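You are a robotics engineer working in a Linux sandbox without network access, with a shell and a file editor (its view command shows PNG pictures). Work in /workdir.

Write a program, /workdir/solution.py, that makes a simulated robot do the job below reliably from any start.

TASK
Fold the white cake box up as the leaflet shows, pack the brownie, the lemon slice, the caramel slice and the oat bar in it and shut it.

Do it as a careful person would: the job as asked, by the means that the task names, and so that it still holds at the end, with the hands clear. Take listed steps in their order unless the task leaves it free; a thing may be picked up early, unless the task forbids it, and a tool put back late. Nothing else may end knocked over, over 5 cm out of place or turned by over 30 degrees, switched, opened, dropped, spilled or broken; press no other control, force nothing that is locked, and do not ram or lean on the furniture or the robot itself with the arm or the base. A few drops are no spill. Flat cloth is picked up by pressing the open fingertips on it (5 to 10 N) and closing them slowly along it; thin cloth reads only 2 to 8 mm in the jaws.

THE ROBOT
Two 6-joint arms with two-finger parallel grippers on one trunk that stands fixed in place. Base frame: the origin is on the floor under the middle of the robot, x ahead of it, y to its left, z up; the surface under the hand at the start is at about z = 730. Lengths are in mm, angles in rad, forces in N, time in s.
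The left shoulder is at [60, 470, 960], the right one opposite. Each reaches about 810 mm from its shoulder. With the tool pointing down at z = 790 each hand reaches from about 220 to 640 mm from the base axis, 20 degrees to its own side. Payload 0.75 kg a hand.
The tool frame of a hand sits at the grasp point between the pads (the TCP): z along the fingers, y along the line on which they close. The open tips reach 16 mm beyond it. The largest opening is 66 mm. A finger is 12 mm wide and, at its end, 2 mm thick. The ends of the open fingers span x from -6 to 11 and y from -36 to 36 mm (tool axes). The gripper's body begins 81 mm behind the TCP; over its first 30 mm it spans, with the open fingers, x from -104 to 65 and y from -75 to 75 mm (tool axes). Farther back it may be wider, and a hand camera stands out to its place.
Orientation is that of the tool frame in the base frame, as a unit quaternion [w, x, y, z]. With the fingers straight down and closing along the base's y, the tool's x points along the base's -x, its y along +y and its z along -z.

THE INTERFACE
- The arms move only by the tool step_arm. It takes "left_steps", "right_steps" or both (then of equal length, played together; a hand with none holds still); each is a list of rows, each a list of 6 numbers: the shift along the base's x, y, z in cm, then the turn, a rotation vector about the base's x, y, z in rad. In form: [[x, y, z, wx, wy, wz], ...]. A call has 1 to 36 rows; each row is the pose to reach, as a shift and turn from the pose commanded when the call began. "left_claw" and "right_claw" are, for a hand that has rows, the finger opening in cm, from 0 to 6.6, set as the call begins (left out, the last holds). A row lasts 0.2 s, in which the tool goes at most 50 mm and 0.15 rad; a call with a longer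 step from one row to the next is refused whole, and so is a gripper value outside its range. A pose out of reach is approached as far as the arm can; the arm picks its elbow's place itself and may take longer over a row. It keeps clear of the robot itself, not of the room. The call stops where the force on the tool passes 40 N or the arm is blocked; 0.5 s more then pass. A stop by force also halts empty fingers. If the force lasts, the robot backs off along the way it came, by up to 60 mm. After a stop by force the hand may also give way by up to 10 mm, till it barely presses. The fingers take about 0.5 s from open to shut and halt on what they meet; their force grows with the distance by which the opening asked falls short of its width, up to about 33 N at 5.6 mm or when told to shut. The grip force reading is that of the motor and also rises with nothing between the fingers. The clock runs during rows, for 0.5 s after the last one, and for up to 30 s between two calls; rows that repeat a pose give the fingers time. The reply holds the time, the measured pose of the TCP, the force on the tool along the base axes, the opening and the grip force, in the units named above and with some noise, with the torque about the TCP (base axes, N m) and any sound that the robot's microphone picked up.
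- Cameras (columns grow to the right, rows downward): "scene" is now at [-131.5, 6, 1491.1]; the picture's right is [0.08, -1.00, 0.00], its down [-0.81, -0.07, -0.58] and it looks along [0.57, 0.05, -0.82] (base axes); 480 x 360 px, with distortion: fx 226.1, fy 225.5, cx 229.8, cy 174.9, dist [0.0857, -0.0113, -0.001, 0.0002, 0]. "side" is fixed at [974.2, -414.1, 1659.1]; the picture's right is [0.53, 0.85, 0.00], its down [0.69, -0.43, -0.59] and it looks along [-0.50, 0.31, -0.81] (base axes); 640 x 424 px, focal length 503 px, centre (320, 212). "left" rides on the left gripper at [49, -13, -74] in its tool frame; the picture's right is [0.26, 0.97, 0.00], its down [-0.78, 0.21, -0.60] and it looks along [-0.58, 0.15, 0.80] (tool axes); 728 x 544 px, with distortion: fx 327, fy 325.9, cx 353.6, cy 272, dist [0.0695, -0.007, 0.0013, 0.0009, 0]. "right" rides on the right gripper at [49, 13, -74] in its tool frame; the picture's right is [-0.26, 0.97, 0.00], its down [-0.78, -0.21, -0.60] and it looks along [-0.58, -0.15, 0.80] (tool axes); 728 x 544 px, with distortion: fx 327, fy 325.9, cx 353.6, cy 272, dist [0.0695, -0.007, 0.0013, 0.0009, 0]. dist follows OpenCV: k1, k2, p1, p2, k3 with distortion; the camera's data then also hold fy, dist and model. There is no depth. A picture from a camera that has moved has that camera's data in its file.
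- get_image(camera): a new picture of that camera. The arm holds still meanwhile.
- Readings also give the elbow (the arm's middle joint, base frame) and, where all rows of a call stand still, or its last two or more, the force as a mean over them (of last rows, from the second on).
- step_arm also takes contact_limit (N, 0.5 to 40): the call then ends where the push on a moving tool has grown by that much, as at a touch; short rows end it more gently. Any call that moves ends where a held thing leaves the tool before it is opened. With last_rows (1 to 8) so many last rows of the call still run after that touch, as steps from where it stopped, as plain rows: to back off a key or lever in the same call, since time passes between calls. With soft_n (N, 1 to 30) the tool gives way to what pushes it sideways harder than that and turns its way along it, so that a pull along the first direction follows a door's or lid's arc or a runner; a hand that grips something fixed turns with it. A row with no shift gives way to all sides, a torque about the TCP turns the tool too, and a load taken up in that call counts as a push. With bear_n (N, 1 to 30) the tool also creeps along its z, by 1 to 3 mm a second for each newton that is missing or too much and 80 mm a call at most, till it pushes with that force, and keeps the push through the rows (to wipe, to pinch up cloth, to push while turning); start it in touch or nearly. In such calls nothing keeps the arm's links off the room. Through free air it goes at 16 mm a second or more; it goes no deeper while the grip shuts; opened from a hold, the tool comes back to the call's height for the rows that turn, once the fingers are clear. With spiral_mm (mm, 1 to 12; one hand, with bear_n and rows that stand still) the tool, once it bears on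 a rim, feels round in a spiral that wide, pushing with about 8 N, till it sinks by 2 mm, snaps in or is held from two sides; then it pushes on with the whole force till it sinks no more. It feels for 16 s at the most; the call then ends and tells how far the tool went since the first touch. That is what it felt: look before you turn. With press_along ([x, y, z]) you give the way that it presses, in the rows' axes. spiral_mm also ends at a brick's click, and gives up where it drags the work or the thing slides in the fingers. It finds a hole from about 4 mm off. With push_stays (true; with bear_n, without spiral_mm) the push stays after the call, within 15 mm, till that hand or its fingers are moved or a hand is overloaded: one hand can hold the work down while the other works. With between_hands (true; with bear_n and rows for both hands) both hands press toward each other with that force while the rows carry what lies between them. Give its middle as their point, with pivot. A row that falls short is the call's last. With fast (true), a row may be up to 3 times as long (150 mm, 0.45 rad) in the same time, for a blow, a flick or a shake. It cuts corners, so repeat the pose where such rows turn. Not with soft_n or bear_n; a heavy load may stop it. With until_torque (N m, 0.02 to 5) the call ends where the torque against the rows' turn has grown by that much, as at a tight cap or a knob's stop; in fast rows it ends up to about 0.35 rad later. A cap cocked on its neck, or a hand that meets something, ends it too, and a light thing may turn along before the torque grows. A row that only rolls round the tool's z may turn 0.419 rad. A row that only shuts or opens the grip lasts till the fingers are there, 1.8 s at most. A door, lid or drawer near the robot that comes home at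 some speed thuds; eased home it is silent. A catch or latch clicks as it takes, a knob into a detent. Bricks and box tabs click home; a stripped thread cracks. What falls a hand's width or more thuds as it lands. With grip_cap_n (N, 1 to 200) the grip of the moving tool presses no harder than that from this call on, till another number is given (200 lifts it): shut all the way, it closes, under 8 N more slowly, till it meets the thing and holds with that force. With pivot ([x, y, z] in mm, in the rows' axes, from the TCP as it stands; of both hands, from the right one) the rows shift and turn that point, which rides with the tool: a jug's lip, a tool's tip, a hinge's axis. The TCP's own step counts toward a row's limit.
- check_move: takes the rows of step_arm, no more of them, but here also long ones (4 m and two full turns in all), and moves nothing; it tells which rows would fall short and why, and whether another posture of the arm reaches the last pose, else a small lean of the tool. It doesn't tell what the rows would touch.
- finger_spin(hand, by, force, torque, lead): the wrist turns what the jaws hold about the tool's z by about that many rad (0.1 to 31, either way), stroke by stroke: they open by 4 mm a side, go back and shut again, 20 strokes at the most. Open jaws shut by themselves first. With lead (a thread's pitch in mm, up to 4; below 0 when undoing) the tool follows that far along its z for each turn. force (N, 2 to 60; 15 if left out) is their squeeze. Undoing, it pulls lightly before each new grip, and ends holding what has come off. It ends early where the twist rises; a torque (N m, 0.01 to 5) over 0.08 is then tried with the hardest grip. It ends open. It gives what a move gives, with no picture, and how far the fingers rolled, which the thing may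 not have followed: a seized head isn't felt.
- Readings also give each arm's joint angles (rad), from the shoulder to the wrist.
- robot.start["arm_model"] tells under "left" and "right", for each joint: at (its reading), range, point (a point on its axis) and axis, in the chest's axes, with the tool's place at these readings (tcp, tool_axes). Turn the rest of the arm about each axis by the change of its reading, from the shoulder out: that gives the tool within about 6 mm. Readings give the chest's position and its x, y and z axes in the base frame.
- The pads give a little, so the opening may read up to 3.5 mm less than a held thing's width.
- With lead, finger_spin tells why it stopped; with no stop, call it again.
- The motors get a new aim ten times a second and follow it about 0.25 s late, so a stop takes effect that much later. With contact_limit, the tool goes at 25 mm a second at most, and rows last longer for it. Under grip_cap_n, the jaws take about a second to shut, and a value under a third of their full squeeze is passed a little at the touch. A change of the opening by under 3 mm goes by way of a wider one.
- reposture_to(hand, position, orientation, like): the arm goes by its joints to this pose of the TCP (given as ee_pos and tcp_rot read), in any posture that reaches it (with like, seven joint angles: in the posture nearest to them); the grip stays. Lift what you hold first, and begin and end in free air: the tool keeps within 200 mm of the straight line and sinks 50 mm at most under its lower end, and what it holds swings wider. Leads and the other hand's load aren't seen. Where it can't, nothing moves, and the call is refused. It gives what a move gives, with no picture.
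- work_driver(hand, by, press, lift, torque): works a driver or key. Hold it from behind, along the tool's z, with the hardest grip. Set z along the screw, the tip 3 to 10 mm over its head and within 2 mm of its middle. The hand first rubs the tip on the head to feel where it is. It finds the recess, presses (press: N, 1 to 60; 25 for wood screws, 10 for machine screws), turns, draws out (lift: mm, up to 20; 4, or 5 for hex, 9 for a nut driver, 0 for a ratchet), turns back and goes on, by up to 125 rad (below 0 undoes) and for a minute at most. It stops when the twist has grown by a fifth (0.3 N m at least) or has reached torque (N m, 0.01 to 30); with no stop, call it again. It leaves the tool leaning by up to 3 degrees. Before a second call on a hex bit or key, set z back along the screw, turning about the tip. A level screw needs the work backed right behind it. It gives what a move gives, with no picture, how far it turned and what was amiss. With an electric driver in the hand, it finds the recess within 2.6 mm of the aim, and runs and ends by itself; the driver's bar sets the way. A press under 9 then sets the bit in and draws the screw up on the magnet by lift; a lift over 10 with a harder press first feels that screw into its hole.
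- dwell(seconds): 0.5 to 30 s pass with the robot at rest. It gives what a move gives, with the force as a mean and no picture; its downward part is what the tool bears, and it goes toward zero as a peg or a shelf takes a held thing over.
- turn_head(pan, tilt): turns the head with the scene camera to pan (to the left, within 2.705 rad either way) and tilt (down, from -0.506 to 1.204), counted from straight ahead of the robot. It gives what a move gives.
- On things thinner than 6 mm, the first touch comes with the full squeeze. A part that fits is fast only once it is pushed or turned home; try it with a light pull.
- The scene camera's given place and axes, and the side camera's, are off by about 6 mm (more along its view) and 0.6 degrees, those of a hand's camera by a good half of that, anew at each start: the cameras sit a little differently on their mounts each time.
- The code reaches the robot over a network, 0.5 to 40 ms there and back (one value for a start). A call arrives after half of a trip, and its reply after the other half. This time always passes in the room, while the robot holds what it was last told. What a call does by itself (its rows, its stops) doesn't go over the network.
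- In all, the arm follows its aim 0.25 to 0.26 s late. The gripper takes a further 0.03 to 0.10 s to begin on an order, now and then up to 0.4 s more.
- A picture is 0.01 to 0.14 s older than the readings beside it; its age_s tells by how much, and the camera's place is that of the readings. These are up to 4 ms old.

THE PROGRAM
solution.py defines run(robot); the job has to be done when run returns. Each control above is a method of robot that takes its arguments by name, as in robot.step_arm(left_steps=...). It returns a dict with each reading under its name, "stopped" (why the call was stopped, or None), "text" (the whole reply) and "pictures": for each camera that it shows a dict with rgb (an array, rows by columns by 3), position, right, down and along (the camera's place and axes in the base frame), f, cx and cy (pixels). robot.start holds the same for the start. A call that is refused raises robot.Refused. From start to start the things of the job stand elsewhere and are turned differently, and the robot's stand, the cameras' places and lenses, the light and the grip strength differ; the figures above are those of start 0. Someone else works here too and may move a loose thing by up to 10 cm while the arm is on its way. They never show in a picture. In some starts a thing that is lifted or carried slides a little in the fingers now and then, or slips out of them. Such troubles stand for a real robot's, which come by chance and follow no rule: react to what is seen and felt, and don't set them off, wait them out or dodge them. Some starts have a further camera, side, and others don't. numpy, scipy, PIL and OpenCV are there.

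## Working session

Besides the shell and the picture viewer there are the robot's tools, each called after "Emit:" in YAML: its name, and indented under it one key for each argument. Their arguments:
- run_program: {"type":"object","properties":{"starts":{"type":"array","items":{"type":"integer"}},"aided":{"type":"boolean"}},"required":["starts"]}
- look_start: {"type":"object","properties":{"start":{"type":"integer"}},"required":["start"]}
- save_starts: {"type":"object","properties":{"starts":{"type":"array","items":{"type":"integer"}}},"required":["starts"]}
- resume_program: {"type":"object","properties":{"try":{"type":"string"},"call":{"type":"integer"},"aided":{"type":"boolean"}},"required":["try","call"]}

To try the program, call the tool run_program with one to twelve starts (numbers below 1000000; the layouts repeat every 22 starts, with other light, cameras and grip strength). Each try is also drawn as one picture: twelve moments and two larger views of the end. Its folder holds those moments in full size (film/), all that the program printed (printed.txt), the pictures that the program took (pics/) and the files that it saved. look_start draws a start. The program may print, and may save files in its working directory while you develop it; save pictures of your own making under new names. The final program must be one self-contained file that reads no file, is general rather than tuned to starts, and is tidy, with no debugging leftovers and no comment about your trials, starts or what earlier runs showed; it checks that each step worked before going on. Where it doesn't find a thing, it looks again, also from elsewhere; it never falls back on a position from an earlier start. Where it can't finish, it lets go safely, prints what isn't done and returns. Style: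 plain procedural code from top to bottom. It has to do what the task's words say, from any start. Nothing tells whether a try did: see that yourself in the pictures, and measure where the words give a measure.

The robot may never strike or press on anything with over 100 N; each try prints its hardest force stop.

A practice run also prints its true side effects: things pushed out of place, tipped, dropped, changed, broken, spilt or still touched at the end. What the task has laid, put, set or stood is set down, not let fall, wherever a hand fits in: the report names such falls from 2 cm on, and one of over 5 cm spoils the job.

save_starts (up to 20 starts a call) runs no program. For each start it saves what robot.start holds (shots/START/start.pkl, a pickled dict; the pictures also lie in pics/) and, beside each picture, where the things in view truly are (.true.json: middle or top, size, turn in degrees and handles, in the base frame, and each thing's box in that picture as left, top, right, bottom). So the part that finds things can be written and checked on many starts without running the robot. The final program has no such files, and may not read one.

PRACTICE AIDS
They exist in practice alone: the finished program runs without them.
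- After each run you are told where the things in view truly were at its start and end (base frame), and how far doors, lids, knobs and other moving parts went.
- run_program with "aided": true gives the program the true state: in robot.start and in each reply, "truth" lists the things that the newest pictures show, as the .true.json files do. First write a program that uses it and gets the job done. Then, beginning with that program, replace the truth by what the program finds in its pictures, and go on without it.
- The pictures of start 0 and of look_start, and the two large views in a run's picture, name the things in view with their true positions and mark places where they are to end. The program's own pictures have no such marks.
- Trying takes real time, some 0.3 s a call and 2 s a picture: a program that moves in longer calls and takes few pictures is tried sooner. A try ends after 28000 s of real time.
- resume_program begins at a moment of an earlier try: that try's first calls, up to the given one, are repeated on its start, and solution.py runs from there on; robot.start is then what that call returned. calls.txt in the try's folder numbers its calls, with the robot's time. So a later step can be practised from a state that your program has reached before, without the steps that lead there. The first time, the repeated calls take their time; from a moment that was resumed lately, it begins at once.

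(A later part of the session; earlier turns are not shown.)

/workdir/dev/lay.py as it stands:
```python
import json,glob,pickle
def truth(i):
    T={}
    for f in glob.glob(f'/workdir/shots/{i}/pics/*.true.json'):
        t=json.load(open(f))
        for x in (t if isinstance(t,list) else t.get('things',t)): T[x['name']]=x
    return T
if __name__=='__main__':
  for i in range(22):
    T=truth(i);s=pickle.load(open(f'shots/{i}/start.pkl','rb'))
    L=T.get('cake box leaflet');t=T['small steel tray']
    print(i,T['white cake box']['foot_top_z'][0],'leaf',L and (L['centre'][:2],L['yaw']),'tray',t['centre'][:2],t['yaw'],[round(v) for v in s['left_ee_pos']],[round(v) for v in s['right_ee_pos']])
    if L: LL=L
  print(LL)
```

```bash
cd /workdir && cat src/c_cal.py src/d_cake.py src/g_pack.py src/h_run.py
```

```text
# ---------------------------------------------------------------- calibration

# The corners of the tray and how far ahead the table is free.
ROOM = {}
JOINT_SPREAD = vec(0.02, 0.02, 0.02, 0.05, 0.05, 0.05)
MOUNT_SPREAD = vec(4, 4, 4, 0.006, 0.006, 0.006)

# The outline of the open fingers' ends as a hand's camera sees it, in the tool's axes.
FINGER_EDGES = np.array([[(-10.5, 33, -30), (-5.1, 33, 0)], [(-5.1, 33, 0), (4.9, 33, 0)],
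                         [(4.9, 34, 0), (10, 39.4, -20)]])
FINGER_EDGES = np.r_[FINGER_EDGES, FINGER_EDGES[:, ::-1] * vec(1, -1, 1)]


def finger_pixels(view, mount, onward=0.0):
    shares = vec(0.3, 0.5, 0.7)[:, None, None] + onward
    points = (FINGER_EDGES[:, 0] * (1 - shares) + FINGER_EDGES[:, 1] * shares).reshape(-1, 3)
    return project(nudged(dict(view, position=view["seat"][0], axes=view["seat"][1]), mount), points)


def finger_outline(views):
    """The pixels of the fingers' outline in the mean of a hand's views, and the weighted way across it at each."""
    mean = np.mean([view["rgb"][..., 0] for view in views], axis=0)
    state = np.zeros(6)
    for reach in (40, 25, 15, 8, 4):
        pixels = finger_pixels(views[0], state * MOUNT_SPREAD)
        along = finger_pixels(views[0], state * MOUNT_SPREAD, 0.01) - pixels
        across = along[:, ::-1] * vec(1, -1) / np.linalg.norm(along, axis=1, keepdims=True)
        steps = np.arange(-reach, reach, 0.1)
        light = sample(mean, pixels[:, None] + across[:, None] * steps[:, None])
        off = steps[15 + np.argmax(light[:, 30:] - light[:, :-30], axis=1), None]
        pixels, across = pixels + across * off, across / np.sqrt(1 + (3 * off / reach) ** 2)
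        state = settle(lambda values: np.r_[values, np.sum(
            (finger_pixels(views[0], values * MOUNT_SPREAD) - pixels) * across, axis=1)], state, 2)[0]
    return views[0], pixels, across


def sighting(view, reaches):
    """The view with its camera's pose in the box's frame, as the flat blank shows it; None if it doesn't."""
    position, axes = camera_pose(view, ARM[view["camera"]]["offset"], ARM[view["camera"]]["mount"])
    seen = dict(view, position=position, axes=axes)
    seen = nudged(seen, fit_edges([seen], BOX, BOX * 0, CAMERA_PLAY * reaches[0] * 0.6, reaches, ALL_PANELS)[2][0])
    shown, due = support([seen], BOX, ALL_PANELS)
    if shown < max(0.72 * due, 60):
        return None
    turn = rot_z(-BOX[0])
    return dict(view, in_box=(turn @ (seen["position"] - vec(*BOX[-2:], 0)), turn @ seen["axes"]))


def solve_errors(sightings, fingers):
    """Sets the errors of the joints and camera mounts and the box's pose so that they explain the sightings.

    Gives by how much each sighting still misses, as a multiple of what is usual.
    """
    spread = np.r_[JOINT_SPREAD, MOUNT_SPREAD, JOINT_SPREAD, MOUNT_SPREAD, 0.02, 15, 15]

    def misses(state):
        values = state * spread
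        errors = dict(zip(HANDS, values[:24].reshape(2, 2, 6)))
        turn, origin = rot_z(BOX[0] + values[24]), vec(*(BOX[-2:] + values[25:]), 0)
        rows = []
        for seen in sightings:
            position, axes = camera_pose(seen, *errors[seen["camera"]])
            rows.append(np.r_[position - origin - turn @ seen["in_box"][0],
                              rotvec(axes @ (turn @ seen["in_box"][1]).T)] / (1.5 * CAMERA_PLAY))
        for view, pixels, across in fingers:
            rows.extend(np.sum((finger_pixels(view, errors[view["camera"]][1]) - pixels) * across, axis=1).reshape(-1, 6))
        return np.array(rows)

    state, weights = np.zeros(len(spread)), 1
    for _ in range(5):
        state = settle(lambda values: np.r_[values, (weights * misses(values)).ravel()], state)[0]
        squares = np.mean(misses(state) ** 2, axis=1)
        weights = 1 / np.sqrt(1 + squares[:, None] / 4)
    values = state * spread
    for hand, (offset, mount) in zip(HANDS, values[:24].reshape(2, 2, 6)):
        ARM[hand]["offset"], ARM[hand]["mount"] = offset, mount
    BOX[[0, -2, -1]] += values[24:]
    return np.sqrt(squares[:len(sightings)])


def viewpoints(hand, count):
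    """Safe poses, as unlike each other as can be, from which a hand's camera sees the blank."""
    target = vec(*BOX[-2:], TABLE) + rot_z(BOX[0]) @ vec(0, 100 * SIGN[hand] - 30, 0)
    target[0] = max(target[0], 340)
    bearing = np.arctan2(*(target - SHOULDER[hand])[1::-1]) / DEG
    poses, joints = [parked(hand)], [inverse(hand, *parked(hand))]
    for swing, lean, roll, distance in itertools.product((-60, -30, 0, 30, 60), (0, 20, 35, 50),
                                                         range(-120, 121, 30), (180, 240, 300)):
        tool = tool_frame(bearing + swing, lean, roll)
        sight = tool @ vec(-0.5, 0, 0.87)
        point = target - sight * distance - tool @ vec(45, 0, -90)
        corners, q = point + HAND_CORNERS @ tool.T, inverse(hand, point, tool)
        if (sight[2] < -0.6 and 250 < stretch(hand, point, tool) < 570 and 0.5 < q[4] < 2.0 and abs(q[5]) < 2.3
                and np.all(corners > (200, -520, TABLE + 80)) and np.all(corners[:, 0] < ROOM["depth"] - 30)):
            poses.append((point, tool))
            joints.append(q)
    joints = np.array(joints) * vec(3, 3, 3, 1.5, 1.5, 1)
    apart = np.linalg.norm(joints[:, None] - joints, axis=2)
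    chosen, tour = [0], [0]
    for _ in range(count):
        chosen.append(apart[chosen[1:] or chosen].min(axis=0).argmax())
    while set(chosen) - set(tour):
        tour.append(min(set(chosen) - set(tour), key=lambda index: apart[tour[-1], index]))
    return [poses[index] for index in tour[1:]]


def survey(robot):
    """Finds the blank, the tray and the free table with the scene camera; gives the view."""
    for pan, tilt in ((0.05, 0.9), (0.3, 0.8), (-0.25, 1.0)):
        read(robot.turn_head(pan=pan, tilt=tilt))
        view = take(robot, "scene")
        box = find_box(view, np.r_[BOX[:-2], 400, -100], np.arange(-90, 91, 5) * DEG)
        tray = find_tray(view)
        if box is not None and tray is not None:
            BOX[:] = box
            ROOM.update(tray=tray, depth=free_depth(view, box, tray))
            return view
    raise GiveUp("the blank or the tray of cakes is not to be seen")


def calibrate(robot):
    """Measures the errors of the arms and cameras against the flat blank."""
    for _ in range(3):
        survey(robot)
        before, views, fingers = BOX.copy(), [], []
        for hand in HANDS:
            for pose in viewpoints(hand, 10):
                travel(robot, {hand: pose}, claws={hand: 66})
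                views.append(take(robot, hand))
            travel(robot, {hand: parked(hand)})
            fingers.append(finger_outline([view for view in views if view["camera"] == hand]))
        scene = survey(robot)
        if np.linalg.norm(BOX[-2:] - before[-2:]) > 4 or abs(BOX[0] - before[0]) > DEG:
            continue
        for reaches in ((36, 26, 16, 10, 6, 4, 3), (12, 7, 4, 3)):
            sightings = [seen for seen in (sighting(view, reaches) for view in views) if seen]
            misses = solve_errors(sightings, fingers)
        good = [seen["camera"] for seen, miss in zip(sightings, misses) if miss < 2.5]
        for hand in HANDS:
            ARM[hand]["aim"] = pose_of(hand)
        if min(good.count(hand) for hand in HANDS) >= 5:
            change = fit_edges([scene], BOX, BOX * 0, 2 * MOUNT_SPREAD, (10, 6, 3, 2), ALL_PANELS)[2][0]
            SCENE_ERROR[:] += change
            survey(robot)
            return
    raise GiveUp("the hands' cameras don't agree on where the blank lies")


# ---------------------------------------------------------------- seeing the cakes

# Each cake's length, width and height, and its colours from matt to glossy. A colour is the
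# logarithm of red, of green over red and of blue over red, less those of the table's wood.
CAKES = {"brownie": (vec(52, 42, 24), [(-1.5, 0.12, 0.46), (-0.95, 0.07, 0.38), (-0.9, 0.14, 0.48)]),
         "lemon slice": (vec(64, 38, 21), [(0.3, 0.07, -0.65), (0.3, 0.09, -0.3)]),
         "caramel slice": (vec(64, 38, 22), [(-0.5, -0.15, 0.02), (-0.45, -0.03, 0.2)]),
         "oat bar": (vec(75, 38, 22), [(0.07, -0.16, -0.4), (0.2, -0.11, -0.17)])}
OTHER_COLOURS = [(0, 0, 0), (-0.4, -0.02, -0.05), (0.1, 0.11, 0.3), (0.25, 0.22, 0.56), (-0.4, 0.24, 0.62)]
CAKE_FLOOR = TABLE + 3.5


def cake_edges(view, size, poses):
    """How plainly the picture shows the top and foot edges of a cake of this size at each pose (x, y, turn)."""
    outs = np.repeat([EX, EY, -EX, -EY], 7, axis=0)
    rim = (outs + np.cross(outs, EZ) * np.tile(np.linspace(-0.8, 0.8, 7), 4)[:, None]) * size / 2
    turns = Rotation.from_rotvec(-poses[:, 2:] * EZ).as_matrix()
    feet, outs = rim @ turns + np.c_[poses[:, :2], np.full(len(poses), CAKE_FLOOR)][:, None], outs @ turns
    sight = view["position"] - feet
    step = outs * (0.7 + np.linalg.norm(sight, axis=2, keepdims=True) / view["focal"][0])
    plain = []
    for points in (feet + EZ * size[2], feet):
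        inside, outside = (np.log(4 + np.array([sample(view["rgb"][..., c], pixels) for c in range(3)]))
                           for pixels in (project(view, points - step), project(view, points + step)))
        plain.append(np.tanh(np.linalg.norm(inside - outside, axis=0) / 0.5))
    facing = 0.5 * (np.sum(sight * outs, axis=2) > 0)
    return np.sum(plain[0] + facing * plain[1], axis=1) / np.sum(1 + facing, axis=1)


def find_cake(view, name, near, radius, enough):
    """A cake's x, y and turn, sought by its colour and shape within radius of near; None if it doesn't show."""
    size, colours = CAKES[name]
    span = np.arange(-radius - 60, radius + 61, 2.0)
    cells, top = np.dstack(np.meshgrid(span, span, 0, indexing="ij")), vec(*near[:2], CAKE_FLOOR + size[2])
    pixels = project(view, cells + top)
    rgb = np.dstack([sample(view["rgb"][..., c], pixels, view["wood"][c]) for c in range(3)])
    colour = np.log((cv2.medianBlur(rgb, 3) + 3) / view["wood"])
    colour[..., 1:] -= colour[..., :1]
    known = np.vstack([colours, OTHER_COLOURS] + [other[1] for other in CAKES.values()])
    unlike = np.linalg.norm((colour[:, :, None] - known) / vec(0.3, 0.06, 0.14), axis=3)
    like = np.float32(unlike.argmin(axis=2) < len(colours))
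    patch, sight = cells[abs(span) < 61][:, abs(span) < 61], view["position"] - top
    found = []
    for turn in np.arange(0, 180, 7.5) * DEG:
        layers = [(abs((patch - sight * depth / (sight[2] + depth)) @ rot_z(turn)) - size / 2)[..., :2].max(axis=2)
                  for depth in np.linspace(0, size[2], 3)]
        body, ring = layers[0] < 0, abs(np.min(layers, axis=0) - 6) < 4
        scores = cv2.filter2D(like, -1, body / body.sum() - ring / ring.sum()) * (np.linalg.norm(cells, axis=2) <= radius)
        found.append((scores.max(), *(near[:2] + cells.reshape(-1, 3)[scores.argmax(), :2]), turn))
    score, *pose = max(found)
    if score < enough:
        return None
    for step in (1.0, 0.3):
        poses = pose + np.array(list(itertools.product(range(-3, 4), repeat=3))) * vec(1, 1, 2 * DEG) * step
        pose = poses[cake_edges(view, size, poses).argmax()]
    return pose


# ---------------------------------------------------------------- packing

# Where each cake goes in the box, and how far the hand has to lean to reach there.
CAKE_PLACES = {"lemon slice": (-46, -40, 22), "brownie": (22, -44, 32), "caramel slice": (-46, 30, 10), "oat bar": (22, 24, 18)}


def choose_grasp(name, pose, others):
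    """The left hand's tool frame for a cake, its lean along the cake and the width that it grips."""
    size, point = CAKES[name][0], vec(*pose[:2], CAKE_FLOOR + 6)
    choices = []
    for quarter, lean, tilt in itertools.product(range(4), range(CAKE_PLACES[name][2], 35, 2), range(-16, 17, 2)):
        width = size[1 - quarter % 2]
        tool = rot_z(pose[2] + quarter * np.pi / 2) @ rot(EX * tilt * DEG) @ tool_frame(0, lean, 0)
        q = inverse("left", point, tool)
        if width < 56 and 0.3 < q[4] < 2.1 and abs(q[5]) < 2.8:
            tips = point + np.outer((1, -1), tool[:, 1]) * width / 2
            room = min([(abs((tips - vec(*other[:2], 0)) @ rot_z(other[2])) - CAKES[key][0] / 2)[:, :2].max(axis=1).min()
                        for key, other in others.items()] + [16])
            cost = (3 * max(stretch("left", point, tool) - 578, 0) + abs(tilt) + 0.5 * lean + 6 * (quarter % 2)
                    + 3 * abs(q[5] + 0.5) - 2 * room + max(250 - (point - 150 * tool[:, 2])[0], 0))
            choices.append((cost, tool, lean, width, room))
    return min(choices, key=lambda choice: choice[0])[1:]


def view_from_above(robot, spot, height):
    """A steep view of a spot of the table from the left hand's camera."""
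    away = vec(*spot[:2], 0) - SHOULDER["left"] * vec(1, 1, 0)
    point = vec(*spot[:2], TABLE + height) - unit(away) * max(np.linalg.norm(away) - 530, 15)
    travel(robot, {"left": (point, tool_frame(np.arctan2(away[1], away[0]) / DEG, 0, 0))}, 110, {"left": 66})
    return take(robot, "left")


def seek_cake(robot, name):
    """Finds a cake outside the box, and those that lie next to it."""
    middle = ROOM["tray"].mean(axis=0)
    spot = ROOM.get(name, middle)
    for radius, height in ((190, 130), (190, 180), (320, 130), (320, 200), (0, 150)):
        view = view_from_above(robot, spot, height)
        pose = find_cake(view, name, spot, 110, 0.75)
        if pose is not None:
            others = {other: find_cake(view, other, pose, 90, 0.6) for other in CAKES if other != name}
            return pose, {other: seen for other, seen in others.items() if seen is not None}
        travel(robot, {"left": parked("left")})
        spot = find_cake(take(robot, "scene"), name, middle, radius, 0.4)
        spot = middle if spot is None else spot
    raise GiveUp("the " + name + " is not to be seen")


def move_cake(robot, name, pose, others):
    """Picks a cake up with the left hand and sets it down at its place in the box."""
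    for back in (75, 32):
        tool, lean, width, room = choose_grasp(name, pose, others)
        point = vec(*pose[:2], CAKE_FLOOR + 11) + 6 * tool[:, 2] + EZ * abs(tool[2, 1]) * 15
        travel(robot, {"left": (point + back * EZ, tool)}, back + 10, {"left": 66})
        pose = find_cake(take(robot, "left"), name, pose, 12, 0.7) if back > 50 else pose
        if pose is None:
            return
        ROOM[name] = pose
    if find_cake(take(robot, "left"), name, pose, 4, 0.5) is None:
        return
    move(robot, {"left": [(point + 30 * EZ, tool)] * 2 + [(point, tool)] * 2}, 8, {"left": min(66, width + max(room, 8))})
    move(robot, {"left": [(point, tool)] * 7}, claws={"left": 0}, grip_cap_n=8)
    move(robot, {"left": [(point + 36 * EZ, tool)]}, 8)
    if abs(ARM["left"]["width"] - width) > 7:
        raise Stopped("the cake is not in the fingers")
    x, y, _ = CAKE_PLACES[name]
    over = tool_frame(-90, lean, 0)
    goal = at(vec(x, y, BOARD + 11.5) + 6 * over[:, 2] + EZ * abs(tool[2, 1]) * 15, over)
    travel(robot, {"left": raised(goal, 78)}, 78)
    move(robot, {"left": [goal] * 2}, 8)
    move(robot, {"left": [goal] * 3}, claws={"left": min(66, width + 10)})
    move(robot, {"left": [raised(goal, 90)]}, 12, grip_cap_n=200)


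def is_packed(view, name):
    """Whether the view shows a cake on the box's floor, clear of where the wings and the flap come down."""
    pose = find_cake(view, name, BOX[-2:], 90, 0.55)
    if pose is None:
        return False
    middle = vec(*(pose[:2] - BOX[-2:]), 0) @ rot_z(BOX[0])
    half = abs(rot_z(pose[2] - BOX[0])) @ CAKES[name][0] / 2
    return abs(middle[0]) + half[0] < 92 and middle[1] + half[1] < 71 and middle[1] - half[1] > -83


def view_inside(robot):
    travel(robot, {"left": at((-20, 75, 130), slanted(0, -6, EX))}, claws={"left": 66})
    return take(robot, "left")


def pack(robot, place):
    """Packs the cakes, the nearest first, until a look into the box shows all four."""
    travel(robot, {hand: parked(hand) for hand in HANDS}, 130)
    scene = take(robot, "scene")
    for name in CAKES:
        pose = find_cake(scene, name, ROOM["tray"].mean(axis=0), 190, 0.4)
        ROOM[name] = ROOM["tray"].mean(axis=0) if pose is None else pose
    for _ in range(14):
        view = view_inside(robot)
        if not believe([view], BOX, {}):
            look_round(robot, {})
            view = view_inside(robot)
        missing = [name for name in CAKES if not is_packed(view, name)]
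        if not missing:
            return
        name = min(missing, key=lambda key: np.linalg.norm(ROOM[key][:2] - SHOULDER["left"][:2]))
        attempt(robot, move_cake, name, *seek_cake(robot, name))
    raise GiveUp("not packed: " + ", ".join(missing))


# ---------------------------------------------------------------- shutting

def lower_lid(robot):
    """Swings the lid over with the right hand, tucks its flap in with the left and presses it home."""
    def ray(fold):
        return vec(0, -np.cos(fold * DEG), np.sin(fold * DEG))

    def behind(back, lid, gap, reach=110, push=(0, 0, 0)):
        point = vec(0, -86.5, BOARD / 2) + 51.1 * ray(back) + reach * ray(back + lid) + (BOARD / 2 + gap) * ray(back + lid - 90)
        return at(point, slanted(0, np.interp(back + lid, (20, 50, 120, 160), (65, 70, 60, 35)), -EX), push)

    def before(y, z, force=0):
        return at((0, y, z), tool_frame(-90, 65, 90), -force * EY)

    def tuck(lid, flap, reach, force=0):
        point = vec(0, -86.5, 52.5) + 163.7 * ray(90 + lid) + reach * ray(90 + lid + flap) + BOARD / 2 * ray(lid + flap)
        return before(*point[1:], force)

    back, lid = angle("back"), min(angle("lid"), 50)
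    hold_front(robot)
    travel(robot, {"right": behind(back, lid, 30, 180)}, headroom(), {"right": 66})
    move(robot, {"right": [behind(back, lid, 30, 145)]}, 8)
    move(robot, {"right": [behind(fold, lid, np.interp(fold, (20, 50), (12, 4)), np.interp(lid, (0, 35), (145, 110)))
                           for fold in np.linspace(back, 90, 12)]}, 15)
    move(robot, {"right": [behind(90, fold, 1, np.interp(fold, (0, 35), (145, 110))) for fold in np.linspace(lid, 50, 10)]}, 8)
    move(robot, {"left": [at((0, y, z), tool_frame(-90, 50, 90)) for y, z in ((84, 54), (84, 58), (135, 70))]}, 15)
    move(robot, {"right": [behind(90, fold, 1, push=-EZ) for fold in np.linspace(50, 70, 6)]}, 8)
    move(robot, {"left": [tuck(70, 35, 45), tuck(70, 50, 30), tuck(70, 70, 30, 1), tuck(70, 90, 30, 4), tuck(70, 108, 30, 6)],
                 "right": [behind(90, 70, 1, push=-EZ)] * 3 + [behind(90, 70, 1, push=(0, 3, -3))]}, 4)
    move(robot, {"right": [behind(90, 82, 2, push=(0, 3, -6))], "left": [tuck(82, 103, 17, 7)]}, 4)
    move(robot, {"left": [before(90, 62), before(140, 66)]}, 8)
    move(robot, {"right": [behind(90, 90, 3, push=-7 * EZ)] * 2}, 2)
    robot.dwell(seconds=10)
    move(robot, {"right": [behind(90, 90, 3), behind(90, 90, 80, 30), behind(90, 90, 150, -50)], "left": [before(140, 120)]}, 8)


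def shut(robot):
    """Shuts the lid, and sees that it stays shut with the hands clear."""
    for _ in range(4):
        attempt(robot, lower_lid)
        robot.dwell(seconds=10)
        look_round(robot, {"back": (10, 100), "lid": (0, 100)})
        if angle("back") > 80 and angle("back") + angle("lid") > 176:
            return
    raise GiveUp("the lid is not shut")


def run(robot):
    read(robot.start)
    seat_cameras(robot.start)
    for hand in HANDS:
        reposture(robot, hand, *parked(hand))
    try:
        calibrate(robot)
        tray_edge = ROOM["tray"][:, 1].min()
        for_walls = vec(np.clip(ROOM["depth"] - 190, 380, 405), np.clip(tray_edge - 220, -175, -150), 0)
        for_front = vec(352, for_walls[1], 4 * DEG)
        for_lid = vec(380, np.clip(tray_edge - 108, -60, -45), 0)
        bring_box(robot, for_walls, 9)
        for side in SIDES:
            fold_panel(robot, side + " wall", for_walls, (vec(0, 100, BOARD), tool_frame(-70, 40, 0), 18), (-70, -55), 86, 150)
        rise(robot, 90)
        for side, place in (("near", vec(400, for_walls[1], 0)), ("far", for_front)):
            fold_ear(robot, side, "right", place)
            fold_ear(robot, side, "left", place)
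        fold_front(robot, for_front, for_lid)
        fold_lid(robot, for_lid)
        pack(robot, for_lid)
        shut(robot)
        print("The box is folded, packed and shut.")
    except (GiveUp, Stopped, robot.Refused) as trouble:
        let_go(robot)
        print("Not finished:", trouble)
```

```bash
cd /workdir && cat dev/dbg.py b.sh r.sh l.sh dev/x4.py dev/sub.py; cat dev/pre.py; ls dev runs | head -150
```

```text
import pickle,time
np.set_printoptions(precision=1,suppress=True,linewidth=200)
LOG=[];TR={};ALLT={};REC=[];NC=[0];WATCH=['']
def log(*a):
    LOG.append(f'{NC[0]}: '+' '.join(str(x) for x in a)); open('log.txt','w').write('\n'.join(LOG)+'\n')
TN={'front':'front wall','top':'wall top','inner':'inner wall','back':'back wall','lid':'lid','flap':'lid flap'}
for a,b in(('near','right'),('far','left')): TN.update({a+' wall':b+' side',a+' front ear':b+' front ear',a+' back ear':b+' back ear',a+' wing':b+' lid wing'})
SHORT='th F T I B L Fl Sn Efn Ebn Wn Sf Eff Ebf Wf x y'.split()
def true_box(T):
    b=np.full(len(BOX),np.nan)
    for k,n in TN.items():
        if 'white cake box '+n in T: b[INDEX[k]]=T['white cake box '+n]['now']*DEG
    t=T.get('white cake box')
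    if t: b[0]=wrap((t['yaw']+180)*DEG);b[-2:]=t['centre'][:2]
    return b
def state(): return dict(ARM={h:dict(ARM[h]) for h in HANDS},BOX=BOX.copy(),SCENE_ERROR=SCENE_ERROR.copy(),ROOM=dict(ROOM))
class Spy:
    def __init__(s,r): s.r=r;s.start=r.start;s.Refused=r.Refused
    def __getattr__(s,n):
        def f(**k):
            NC[0]+=1
            try: r=getattr(s.r,n)(**k)
            except s.Refused as e: log('REFUSED',n,str(e)[:200]);raise
            if r.get('stopped'): log('STOP',r['stopped'][:150])
            for l in r['text'].splitlines():
                if 'heard' in l or 'reach' in l: log(l[:200])
            if n=='get_image':
                TR.clear();TR.update({t['name']:t for t in r.get('truth',[])})
                ALLT.update(TR)
                REC.append(dict(state(),n=NC[0],cam=k['camera'],truth=dict(TR),pic={a:b for a,b in r['pictures'][k['camera']].items() if a!='rgb'}));pickle.dump(REC,open('rec.pkl','wb'))
            if WATCH[0] and n=='step_arm':
                t={t['name']:t for t in s.r.get_image(camera='side' if 'side' in s.start['pictures'] else 'scene')['truth']};NC[0]+=1
                log('   ',' '.join(f'{a}{x:.0f}' for a,x in zip(SHORT,true_box(t)/np.r_[np.full(15,DEG),1,1]) if a in WATCH[0].split() and x==x),*[f"{h[0]}:w{r[h+'_width']:.0f}" for h in HANDS if h+'_steps' in k])
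            return r
        return f
def fmt(b,ref=None):
    v=np.r_[b[:-2]/DEG,b[-2:]]
    if ref is None: return ' '.join(f'{k}={x:.0f}' for k,x in zip(SHORT,v) if abs(x)>1.5 and abs(x-90)>1.5)
    return ' '.join(f'{k}{x:+.0f}' for k,x in zip(SHORT,v-np.r_[ref[:-2]/DEG,ref[-2:]]) if abs(x)>2.5)
_believe=believe
def believe(views,guess,moved):
    t=time.time();REC[-1].update(moved=moved,nv=len(views),guess=guess.copy());pickle.dump(REC,open('rec.pkl','wb'))
    ok=_believe(views,guess,moved);T={}
    for r in REC[-len(views):]: T.update(r['truth'])
    tb=true_box(T);log('  see' if ok else '  UNSEEN',fmt(BOX),'| err',fmt(BOX,tb))
    if CHEAT and T:
        bad=abs(tb-BOX)>np.r_[np.full(len(PANELS),6*DEG),7,7];BOX[bad]=tb[bad];return True
    return ok
CHEAT=1
_attempt=attempt
def attempt(robot,action,*a):
    log(action.__name__,*[x for x in a if isinstance(x,(str,list))]);pickle.dump(state(),open(f'st{NC[0]}.pkl','wb'))
    return _attempt(robot,action,*a)
_run=run
def print(*a): log(*a)
def run(robot): _run(Spy(robot))
cd /workdir; cat src/*.py dev/dbg.py "$@" > solution.py && python3 -m py_compile solution.py
# r.sh RUN CALL files...: builds a solution.py that restores the state of that moment and runs exp(robot)
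cd /workdir; R=$(ls -d runs/$1*); N=$2; shift; shift
python3 - $R $N > /tmp/st.py <<'PY'
import sys,base64
print(f'''
def run(robot):
    import base64
    r=pickle.loads(base64.b64decode({base64.b64encode(open(f"{sys.argv[1]}/st{sys.argv[2]}.pkl","rb").read())!r}))
    for h in HANDS: ARM[h].update(r['ARM'][h])
    BOX[:]=r['BOX'];SCENE_ERROR[:]=r['SCENE_ERROR'];ROOM.update(r['ROOM']);NC[0]={sys.argv[2]}
    try: exp(Spy(robot))
    except (GiveUp,Stopped) as e: log('FAIL',e)
def sync(robot,cam='side'):
    robot.get_image(camera=cam);t=true_box(TR);BOX[1:-2]=np.where(np.isnan(t),BOX,t)[1:-2];return t
def loc(p): return (p-vec(*BOX[-2:],TABLE))@rot_z(BOX[0])
''')
PY
./b.sh /tmp/st.py "$@"
cd /workdir; N=${1:-$(ls -d runs/*|tail -1|cut -c6-8)}; for D in runs/$N*; do echo "== $D"; cat $D/log.txt | tr -s ' ' | sed 's/; the commanded pose is now the measured one//' | cut -c1-260; done
def exp(robot):
    def press(height, force=0):
        return at((76, 81, height), tool_frame(95, 36, -90), -force * EZ)
    def pinch(z,f=0): return at((-56, 83.2, z), slanted(20, 0, EY),-f*EZ)
    def st(): log('      ',loc(pose_of('left')[0]),ARM['left']['force'],loc(pose_of('right')[0]),ARM['right']['force'])
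    hold_base(robot);roll_front(robot)
    move(robot, {"left": [pinch(30)] * 6}, claws={"left": 0}, grip_cap_n=10)
    WATCH[0]='F T I'
    travel(robot, {"right": press(66)}, 80, {"right": 0})
    move(robot, {"right": [press(56, force) for force in (0, 10, 10, 18, 18)]}, 3);st()
    move(robot, {"right": [press(56, force) for force in (25,25)]}, 3);st()
    move(robot, {"left": [pinch(30,6),pinch(26,12),pinch(24,12)]},2);st()
    move(robot, {"left": [pinch(20,16)]*2},2);st()
    move(robot, {"right": [press(54, force) for force in (29,29)]}, 3);st()
    move(robot, {"left": [pinch(20)] * 3}, claws={"left": 30}, grip_cap_n=200)
    rise(robot,100,['right'])
def sub(f,*pairs):
    import glob
    f=glob.glob('/workdir/src/'+f+'_*')[0] if len(f)==1 else f
    s=open(f).read()
    for a,b in zip(pairs[::2],pairs[1::2]):
        assert a in s,(f,a)
        s=s.replace(a,b)
    open(f,'w').write(s)
def fn(f,name,new):
    """replaces a top-level function"""
    import glob,re
    f=glob.glob('/workdir/src/'+f+'_*')[0]
    s=open(f).read();m=re.search(r'^def '+name+r'\(.*?(?=^\S|\Z)',s[:],re.S|re.M) 
    i=s.index('def '+name+'(');m=re.search(r'\n\n\n|\n*\Z',s[i:]);j=i+m.start()
    open(f,'w').write(s[:i]+new.strip('\n')+s[j:] if new.strip() else s[:i]+s[j:].lstrip('\n'))
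def sync(robot,cam='side'):
    if cam=='side' and 'side' not in robot.start['pictures']: cam='scene'
    robot.get_image(camera=cam);t=true_box(TR);BOX[1:-2]=np.where(np.isnan(t),BOX,t)[1:-2];return t
def loc(p): return (p-vec(*BOX[-2:],TABLE))@rot_z(BOX[0])
def run(robot):
    robot=Spy(robot);read(robot.start);seat_cameras(robot.start)
    for hand in HANDS: reposture(robot, hand, *parked(hand))
    try:
        calibrate(robot);bring_box(robot,vec(400,-150,0),14);attempt(robot,exp)
    except GiveUp as e: log(e)
dev:
005_start11.pkl
005_start13.pkl
a_old.py
c1.py
dbg.py
e1.py
e10.py
e11.py
e12.py
e2.py
e3.py
e4.py
e5.py
e6.py
e7.py
e8.py
e9.py
em.py
fake.py
fg.py
fg2.py
fits.pkl
flat.py
geo.py
k3.py
kin.py
kp.py
kp2.py
lay.py
lib.py
m.py
m_works.py
mean.npy
pre.py
rect.py
rect2.py
sub.py
t1.py
t2.py
t3.py
t4.py
t5.py
t6.py
t7.py
tr.py
tr2.py
tr3.py
u.py
v.py
x.py
x1.py
x2.py
x3.py
x4.py

runs:
003_start0
004_start2
005_start11
005_start13
006_start13
006_start17
007_start13
008_start13
009_start13
010_start13
011_start13
012_start13
013_start13
014_start13
015_start13
016_start13
017_start13
018_start13
019_start13
020_start13
021_start13
022_start13
023_start13
024_start13
025_start13
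026_start13
027_start13
028_start13
029_start13
030_start13
031_start13
032_start13
033_start13
034_start13
035_start13
036_start13
037_start13
038_start13
039_start13
040_start13
041_start13
042_start13
043_start13
044_start13
045_start13
046_start13
047_start13
048_start13
049_start13
050_start13
051_start13
052_start13
053_start13
054_start13
055_start13
056_start13
057_start13
058_start110
058_start112
058_start113
058_start120
058_start127
058_start128
059_start113
060_start113
061_start123
062_start123
063_start123
064_start123
065_start123
066_start123
067_start123
068_start123
069_start123
070_start13
071_start123
072_start123
073_start123
074_start123
075_start123
076_start123
077_start123
078_start123
```

```bash
cd /workdir && cat dev/m.py; ./l.sh 078; ./l.sh 077 | tail -40
```

```text
def tips(h):
    p,R=pose_of(h);w=ARM[h]['width']/2
    log('   tips',loc(p+R[:,1]*w),loc(p-R[:,1]*w),'F',ARM[h]['force'],'T',ARM[h]['torque']*10,'w',2*w,ARM[h]['grip'])
def stroke(robot,h,keys,hinge,out,L,across,tmax=40,cap=15,press=20,enough=14,inward=2):
    out=vec(*out,0);s=np.sign(out@vec(*across))
    R=lambda t:fr(out*np.sin(t*DEG)-EZ*np.cos(t*DEG),across)
    def Q(t,d,w,F=0,z=0,share=1,i=0):
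        p=W(vec(*hinge,2.8+z)-out*d,R(t),-F*EZ-i*out,(0,-s*w/2,0));p[2][3:]*=share;return p
    move(robot,{h:[Q(-2.5,10,66,0,70)]},claws={h:66})
    for cyc in range(4):
        fix(robot);sync(robot,h);a0=max(0,sum(A[k] for k in keys));log(keys,round(a0/DEG))
        if a0>enough*DEG or cyc>2: return a0
        d=62-L*np.cos(a0)
        move(robot,{h:[Q(-2.5,d,66,0,8)]})
        move(robot,{h:[Q(-2.5,d,66),Q(-2.5,d,66,press/2,share=0),Q(-2.5,d,66,press,share=.3)]},3);tips(h)
        rel=lambda t:np.arcsin(min(.8,(L*np.sin(a0)+d*np.sin(t*DEG))/L))
        w=lambda t:d*np.cos(t*DEG)+L*np.cos(rel(t))-1
        _move(robot,{h:[Q(-2.7,d,61,press,share=.3,i=inward)]*3},4,claws={h:w(tmax)-12},grip_cap_n=cap);tips(h)
        _move(robot,{h:[Q(t,d,w(t),np.interp(t,(12,40),(press+2,9)),i=inward) for t in np.arange(0,tmax+1,4)]},8);tips(h)
        snap(robot,'top',h)
        move(robot,{h:[Q(tmax,d,w(tmax),0,2)]},claws={h:w(tmax)+2})
        move(robot,{h:[Q(tmax,d,66,0,5),Q(-2.5,d,66,0,30)]},30,claws={h:66})
def sweep(robot,h,a0,hinge,out,L,across,end=172,t0=-5,ty=0,hold=0,fend=5):
    out=vec(*out,0);s=np.sign(out@vec(*across))
    def S(a,gap=0,load=1):
        t=np.interp(a,(40,90),(t0,0));R=fr(out*np.tan(t*DEG)+EY*np.tan(ty*DEG)-EZ,across)
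        u=out*np.cos(a*DEG)+EZ*np.sin(a*DEG);n=EZ*np.cos(a*DEG)-out*np.sin(a*DEG)
        p=vec(*hinge,1.4)+(L*u-11*EZ if a<90 else (L-11)*u)-1.4*n+gap*out
        p[2]=max(p[2],3)
        return W(p,R,load*(n*np.interp(a,(a0,a0+20,end-12,end),(0,5,5,fend))-u*np.interp(a,(35,60),(5,0))),(0,s*33,0))
    p=S(a0,6,0);move(robot,{h:[(p[0]+EZ*30,p[1]),p]},15)
    move(robot,{h:[S(a0)]+[S(a) for a in np.linspace(a0,end,30)]},8)
    if hold: robot.dwell(seconds=hold)
    snap(robot,'swept',h)
    p=S(end,0,0)
    move(robot,{h:[S(a,0,0) for a in (150,130,110,90) if a<end]+[(S(90,10,0)[0]+EZ*z,p[1]) for z in (0,40)]},15)
def hold(robot,x,y,hd,lean,roll,f=18,h='left'):
    move(robot,{h:[P(x,y,80,hd,lean,roll),P(x,y,12,hd,lean,roll)]},claws={h:0})
    move(robot,{h:[P(x,y,2.8,hd,lean,roll),P(x,y,2.8,hd,lean,roll,(0,0,-f))]},4)
def up(robot,h,z=80):
    p,R=ARM[h]['aim'][:2];move(robot,{h:[(p,R),(p+EZ*z,R)]})
def sides(robot):
    h='right';SHOW[:]=[h]
    hold(robot,0,100,-70,40,0)
    for s,k in ((-1,'Sn'),(1,'Sf')):
        a0=stroke(robot,h,[k],(s*101.6,-70),(s,0),51.2,(-1,0,0))
        for f in (7,11,15):
            sweep(robot,h,min(80,a0/DEG),(s*101.6,-55),(s,0),51.2,(-1,0,0),t0=-10,ty=20*(s>0),hold=10,end=148,fend=f)
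            sync(robot,h);a0=A[k];log(k,a0/DEG)
            if a0>88*DEG: break
    up(robot,'left')
def ears(robot):
    SHOW[:]=HANDS
    for s in (1,-1):
        sync(robot)
        def E(h,x,y,z=30):
            e=SIGN[h];lean={'left':45 if s>0 else 35,'right':45}[h]
            return W((s*(101.6+x),e*(83+y),z),F2(0,-e*lean,(e,0,0)))
        l,r=HANDS
        move(robot,{l:[E(l,0,-20,80)],r:[E(r,26,28,80)]},claws={l:50,r:0})
        move(robot,{l:[E(l,0,-20,25)],r:[E(r,26,28)]},12)
        move(robot,{l:[E(l,0,-20,25)]*3},claws={l:0},grip_cap_n=200)
        snap(robot,'hold')
        for h in (r,l):
            if h==l:
                move(robot,{l:[E(l,0,-20,25),E(l,0,-10,70),E(l,24,28,70)]},15,claws={l:20})
                move(robot,{l:[E(l,24,28,70),E(l,24,28)]},15,claws={l:0})
            _move(robot,{h:[E(h,-20,28),E(h,-32,15)]},8)
            _move(robot,{h:[E(h,-20,15),E(h,-7,15),E(h,-7,0),E(h,-7,-10),E(h,-7,-20),E(h,-7,-33)]},15,claws={h:52})
            if h==r:
                _move(robot,{h:[E(h,-3,-35)]*3},15,claws={h:0})
                B['o']=vec(402,-70,730);B['a']=0
                _move(robot,{r:[E(r,-3,-35)],l:[E(l,0,-20,25)]},10)
            else: _move(robot,{h:[E(h,-4,-33)]*3},15,claws={h:9})
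            snap(robot,'pinch')
        move(robot,{h:[E(h,-15,-35),E(h,-15,-10,70),E(h,-15,-10,90)] for h in HANDS},15,claws={l:52,r:52})
        snap(robot,'rel');fix(robot);sync(robot)
        move(robot,{l:[E(l,0,40,100)],r:[E(r,0,-80,80),E(r,0,-80,22)]},claws={r:40})
        _move(robot,{r:[E(r,0,-80,22)]*3},claws={r:0})
        move(robot,{r:[E(r,0,-80,22)]*2+[E(r,0,-80,90)]},claws={r:40})
        snap(robot,'square')
H=lambda z,f=0:P(20,-40,z,70,35,-90,(0,0,-f))
def G(y,z,t,f=(0,0,0),side=1,w=66,tx=0,x=0): return W((x,y,z),F2(tx,t,(0,1,0)),f,(0,side*w/2,0))
def front(robot):
    l,r=HANDS;SHOW[:]=[l];sync(robot)
    move(robot,{r:[P(20,-100,120,70,35,-90)]},claws={r:0})
    stroke(robot,l,'TI',(-45,142),(0,1),54,(0,1,0),tmax=30,enough=7)
    move(robot,{r:[H(100),H(12)],l:[G(205,30,-20),G(205,10,-45)]})
    move(robot,{r:[H(2.8),H(2.8,18)],l:[G(202,2,-45),G(184,2,-45)]},4)
    snap(robot,'edge',l)
    def arc(a):
        u=vec(0,np.cos(a*DEG),np.sin(a*DEG))
        p=vec(0,86.6,0)+u*np.interp(a,(0,30,70),(98,90,85))
        return G(p[1],p[2],np.interp(a,(30,70),(-45,-35)))
    _move(robot,{l:[arc(a) for a in range(5,91,5)]},10)
    snap(robot,'a90')
    move(robot,{l:[G(110,100,-35),G(140,125,-35),G(220,110,-35)]},15)
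    snap(robot,'rel')
def rollover(robot,X=-50,TX=20):
    l,r=HANDS;SHOW[:]=[l]
    def roll(F,T,I,t,tx,c=3):
        d=lambda a:vec(np.cos(a*DEG),np.sin(a*DEG))
        p=vec(86.6,1.4)+51.2*d(F)+6.7*d(F+T)+32*d(F+T+I)+c*d(F+T+I-90)
        return G(*p,t,side=-1,w=50,tx=tx*TX/30,x=X)
    move(robot,{l:[G(195,120,-35,side=-1,w=50),G(195,55,-35,side=-1,w=50,x=X)]},claws={l:50})
    _move(robot,{l:[roll(*a) for a in ((40,0,0,-35,0),(55,3,3,-35,0),(70,8,8,-35,0),(76,15,10,-35,5),(78,30,10,-32,10),(78,45,10,-29,15),(78,60,10,-26,20),(78,75,10,-23,25),(80,88,10,-20,28))]},8)
    snap(robot,'level')
    _move(robot,{l:[roll(*a) for a in ((90,82,10,-18,30),(91,89,15,-15,30))]},4)
    snap(robot,'in')
    _move(robot,{l:[roll(*a) for a in ((91,89,30,-10,30),(91,89,45,-6,30),(91,89,55,-3,30))]},4)
    snap(robot,'down')
    K=lambda z,f=0:G(83.2,z,0,(0,0,-f),w=0,tx=TX,x=X)
    _move(robot,{l:[K(z) for z in (28,28,28,28)]},claws={l:0},grip_cap_n=200)
    snap(robot,'shut')
    SHOW[:]=HANDS
    Q=lambda z,f=0:P(70,81,z,60,30,-90,(0,0,-f))
    _move(robot,{r:[H(2.8),H(5),H(80),Q(80),Q(62)]})
    snap(robot,'over','side',r)
    for f in (10,20,30):
        _move(robot,{r:[Q(56,f)]*2},3)
        snap(robot,'press')
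    _move(robot,{l:[K(28)]*3},claws={l:0},grip_cap_n=8)
    snap(robot,'cap')
    _move(robot,{l:[K(28)]*3},claws={l:66},grip_cap_n=200)
    snap(robot,'open')
    _move(robot,{l:[K(28),K(100)],r:[Q(56),Q(100)]})
    snap(robot,'rel','side',l,r)
def wings(robot):
    h='right';SHOW[:]=[h];sync(robot)
    move(robot,{h:[W((0,-220,120),F2(0,0,(-1,0,0)))],'left':[P(0,30,120,-70,38,90)]})
    hold(robot,-20,-55,-70,38,90,20)
    for s,k in ((-1,'Wn'),(1,'Wf')):
        a0=stroke(robot,h,[k],(s*97.1,-235),(s,0),43.2,(-1,0,0))
        sweep(robot,h,min(80,a0/DEG),(s*97.1,-205),(s,0),43.2,(-1,0,0),t0=-10,hold=10,end=157,fend=7)
        snap(robot,'rel',h)
    a0=stroke(robot,h,['Fl'],(0,-301.3),(0,-1),43.2,(0,1,0))
    sweep(robot,h,min(80,a0/DEG),(0,-301.3),(0,-1),43.2,(0,1,0),t0=-10,hold=10,end=100,fend=5)
    snap(robot,'rel',h)
    up(robot,'left',100);move(robot,{'left':[Hh(120),Hh(62)]});move(robot,{'left':[Hh(54),Hh(54,16)]},6)
Hh=lambda z,f=0,y=84:P(0,y,z,-90,50,90,(0,0,-f))
def raiselid(robot):
    h='right';SHOW[:]=[h];sync(robot)
    def Q(a,t,dz=0,x=-97.1):
        u=vec(0,-np.cos(a*DEG),np.sin(a*DEG));n=vec(0,np.sin(a*DEG),np.cos(a*DEG))
        return W(vec(x,-86.5,1.4)+150*u+(22+dz)*n,F2(0,t,(-1,0,0)))
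    for x in (97.1,-97.1):
        move(robot,{h:[Q(0,25,50,x),Q(0,25,0,x)]},claws={h:40})
        _move(robot,{h:[Q(0,25,0,x)]*6},claws={h:0},grip_cap_n=14);snap(robot,'pinch')
        if x>0: move(robot,{h:[Q(0,25,0,x)]*2+[Q(0,25,50,x)]},claws={h:40})
    _move(robot,{h:[Q(a,25-a*.65) for a in range(0,86,5)]});snap(robot,'85','side',h)
    robot.dwell(seconds=10)
    _move(robot,{h:[Q(85,-30)]*3},claws={h:30});snap(robot,'rel','side',h)
    up(robot,h,100)
def shut(robot):
    l,r=HANDS;SHOW[:]=HANDS;sync(robot);sync(robot,'scene');sync(robot,l)
    u=lambda a:vec(0,-np.cos(a*DEG),np.sin(a*DEG))
    def Q(b,a,gap=0,rr=110,f=(0,0,0)):
        p=vec(0,-86.5,1.4)+51.1*u(b)+rr*u(b+a)+(1.4+gap)*u(b+a-90)
        lean=np.interp(b+a,(20,50,120,160),(65,70,60,35))
        return W(p,F2(0,lean,(-1,0,0)),f)
    b0=A['B']/DEG
    move(robot,{l:[Hh(120),Hh(62)],r:[Q(b0,0,-70,250),Q(b0,0,30,215)]},claws={l:0,r:66},grip_cap_n=200)
    move(robot,{l:[Hh(54),Hh(54,16)],r:[Q(b0,0,30,145)]},6)
    _move(robot,{r:[Q(b,0,np.interp(b,(20,50),(12,4)),145) for b in np.linspace(b0,90,12)]},15)
    _move(robot,{r:[Q(90,a,1,np.interp(a,(0,35),(145,110))) for a in np.linspace(0,50,10)]},8)
    snap(robot,'50','side')
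    move(robot,{l:[Hh(54),Hh(58),Hh(70,0,135)]},15)
    _move(robot,{r:[Q(90,a,1,f=(0,0,-1)) for a in np.linspace(50,70,6)]},8)
    snap(robot,'70','side',l);sync(robot)
    def T(a,fl,rr,f=0):
        p=vec(0,-86.5,52.5)+163.7*u(90+a)+rr*u(90+a+fl)+1.4*u(a+fl)
        return P(*p,-90,65,90,(0,-f,0))
    _move(robot,{l:[T(70,35,45),T(70,50,30),T(70,70,30,1),T(70,90,30,4),T(70,108,30,6)],r:[Q(90,70,1,f=(0,0,-1))]*3+[Q(90,70,1,f=(0,3,-3))]},4)
    snap(robot,'tuck','side',l)
    _move(robot,{r:[Q(90,82,2,f=(0,3,-6))],l:[T(82,103,17,7)]},4)
    snap(robot,'82','side',l)
    move(robot,{l:[P(0,90,62,-90,65,90),P(0,140,66,-90,65,90)]},8)
    snap(robot,'out','side',l)
    _move(robot,{r:[Q(90,90,3,f=(0,0,-7))]*2},2)
    snap(robot,'press','side',l)
    robot.dwell(seconds=10)
    _move(robot,{r:[Q(90,90,3),Q(90,90,80,30)],l:[P(0,140,120,-90,65,90)]},8)
    snap(robot,'rel','side','scene')
    _move(robot,{r:[Q(90,90,150,-50)]})
    robot.dwell(seconds=20)
    snap(robot,'rel','side','scene',l,r)
== runs/078_start123
246: F90 T12 I135 r:w0
248: F90 T14 I135 r:w0
248: [-58.1 77.9 34.7] [ 0.8 -4.4 0.5] [77.7 82.6 58.3] [-2.4 -2.5 24. ]
250: F90 T19 I134 r:w0
250: [-56.3 79.5 34.6] [ 3.4 -8.4 1.3] [64.1 57.3 3.7] [1.1 2.2 8.7]
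252: F90 T31 I131 l:w17
252: [-56.5 80.5 26.4] [ 1.5 -3.7 15.4] [64.1 57.3 3.6] [2.9 1.3 8.6]
254: F91 T48 I125 l:w13
254: [-59. 83.9 11.8] [ 1.2 -2.4 11.1] [63.9 57.4 3.6] [1.2 1.3 7.6]
256: F91 T54 I123 r:w0
256: [-59.1 85.4 10.6] [ 2. -4.7 9.4] [63.9 57.5 3.6] [4.1 1.5 5.3]
258: F88 T34 I117 l:w30
260: F88 T33 I118 r:w0
== runs/077_start123
194: th6 F0 T-0 I14 x361 y-158 l:w60
196: th6 F0 T0 I14 x361 y-158 l:w60
198: th6 F7 T10 I31 x361 y-158 l:w2
200: th6 F-0 T11 I79 x361 y-157 l:w2
203: th6 F3 T5 I64 x361 y-157 l:w2
205: th6 F1 T1 I47 x361 y-157 l:w66
208: th6 F1 T1 I47 x361 y-157 l:w66
210: th6 F-0 T9 I138 x361 y-157 l:w66
213: th6 F1 T1 I82 x362 y-157 l:w66
216: th6 F1 T1 I82 x362 y-157 l:w60
218: th6 F1 T1 I82 x362 y-157 l:w60
220: th6 F-0 T1 I84 x362 y-157 l:w2
222: th6 F19 T0 I74 x362 y-157 l:w2
225: th6 F13 T1 I79 x362 y-157 l:w2
227: th6 F7 T1 I79 x362 y-157 l:w66
230: see th=6 F=6 I=81 Sn=87 Efn=85 Ebn=88 Sf=88 Eff=85 Ebf=84 x=360 y=-159 | err 
230: carry_box
237: see F=7 I=80 Sn=88 Efn=86 Ebn=86 Sf=87 Eff=86 Ebf=85 x=381 y=-49 | err 
237: lock_front
239: th0 F7 I79 Sn88 Efn85 Sf88 Eff84 x381 y-49 r:w0
241: th0 F7 I79 Sn88 Efn85 Sf88 Eff84 x382 y-48 r:w0
243: th0 F7 T1 I79 Sn88 Efn85 Sf88 Eff84 x382 y-48 l:w66
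245: th0 F81 T1 I79 Sn87 Efn89 Sf86 Eff88 x382 y-48 l:w66
247: th1 F83 T1 I79 Sn87 Efn89 Sf86 Eff89 x383 y-49 l:w34
249: th1 F90 T6 I129 Sn87 Efn90 Sf87 Eff90 x383 y-49 l:w34
251: th1 F90 T26 I130 Sn88 Efn90 Sf87 Eff90 x383 y-48 l:w18
253: th0 F90 T45 I125 Sn88 Efn90 Sf88 Eff90 x382 y-46 r:w0
255: th1 F91 T56 I122 Sn88 Efn90 Sf88 Eff90 x383 y-47 r:w0
257: th1 F90 T57 I121 Sn88 Efn90 Sf88 Eff90 x383 y-47 l:w9
259: th0 F89 T40 I115 Sn88 Efn90 Sf88 Eff90 x383 y-47 l:w50
261: th8 F49 T25 I83 Sn88 Efn86 Sf88 Eff85 x402 y-38 l:w50 r:w0
```

```bash
cd /workdir && cat dev/lib.py; ls runs/078_start123 runs/078_start123/film; cat runs/078_start123/printed.txt | head -20
```

```text
import glob,pickle,json,time,sys
for f in sorted(glob.glob('/workdir/src/*.py')): exec(compile(open(f).read(),f,'exec'))
from u import load,sheet
from lay import truth
from PIL import Image
np.set_printoptions(precision=1,suppress=True,linewidth=200)
def overlay(view,box,S=1):
    v=np.clip(view['rgb']*235/np.percentile(view['rgb'],99.5),0,255).astype(np.uint8).copy()
    m=match_edges(view,box,2.,ALL_PANELS)
    for p,o,a,g in zip(m['pixel'],m['off'],m['across'],m['plain']):
        cv2.circle(v,tuple(int(round(z)) for z in p-a*o),S,(0,160,255) if g>.5 and abs(o)<1.5 else (255,0,0),-1)
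    return v
def restore(r):
    for h in HANDS: ARM[h].update(r['ARM'][h])
    BOX[:]=r['BOX'];SCENE_ERROR[:]=r['SCENE_ERROR'];ROOM.update(r['ROOM'])
def recs(run):
    R=pickle.load(open(run+'/rec.pkl','rb'));F=[f for f in sorted(glob.glob(run+'/pics/*.png'),key=lambda x:int(x.split('/')[-1].split('_')[0])) if '/000_' not in f]
    for r,f in zip(R,F[-len(R):]): r['file']=f
    return R
def vw(r): return view_of(r['cam'],dict(r['pic'],rgb=np.array(Image.open(r['file']).convert('RGB'))))
def cake_sets():
    for i in range(22):
        s=pickle.load(open(f'shots/{i}/start.pkl','rb'));T=truth(i);SCENE_ERROR[:]=0;BOX[:]=0
        BOX[0]=(T['white cake box']['yaw']+180)*DEG;BOX[-2:]=T['white cake box']['centre'][:2]
        v=view_of('scene',s['pictures']['scene']);yield f's{i}',nudged(v,fit_edges([v], BOX, BOX * 0, 2 * MOUNT_SPREAD, (10, 6, 3, 2), ALL_PANELS)[2][0]),T
    for i in(11,13):
        s=pickle.load(open(f'shots/{i}/start.pkl','rb'));read(s);seat_cameras(s);C=pickle.load(open(f'dev/005_start{i}.pkl','rb'))
        for h in HANDS: ARM[h]['offset'],ARM[h]['mount']=C[h]
        for k,(h,p,R,r,c) in enumerate(pickle.load(open(f'runs/005_start{i}/cal.pkl','rb'))): yield f'c{i}_{k}',view_of(h,c),truth(i)
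    R=recs('runs/060_start113');restore(R[-1])
    for r in R: yield f"r{r['n']}",vw(r),r['truth']
runs/078_start123:
calls.txt
film
film.png
log.txt
pics
printed.txt
solution.py

runs/078_start123/film:
00_513s.png
01_541s.png
02_571s.png
03_602s.png
04_629s.png
05_631s.png
06_635s.png
07_637s.png
08_638s.png
09_639s.png
10_640s.png
11_640s.png
```

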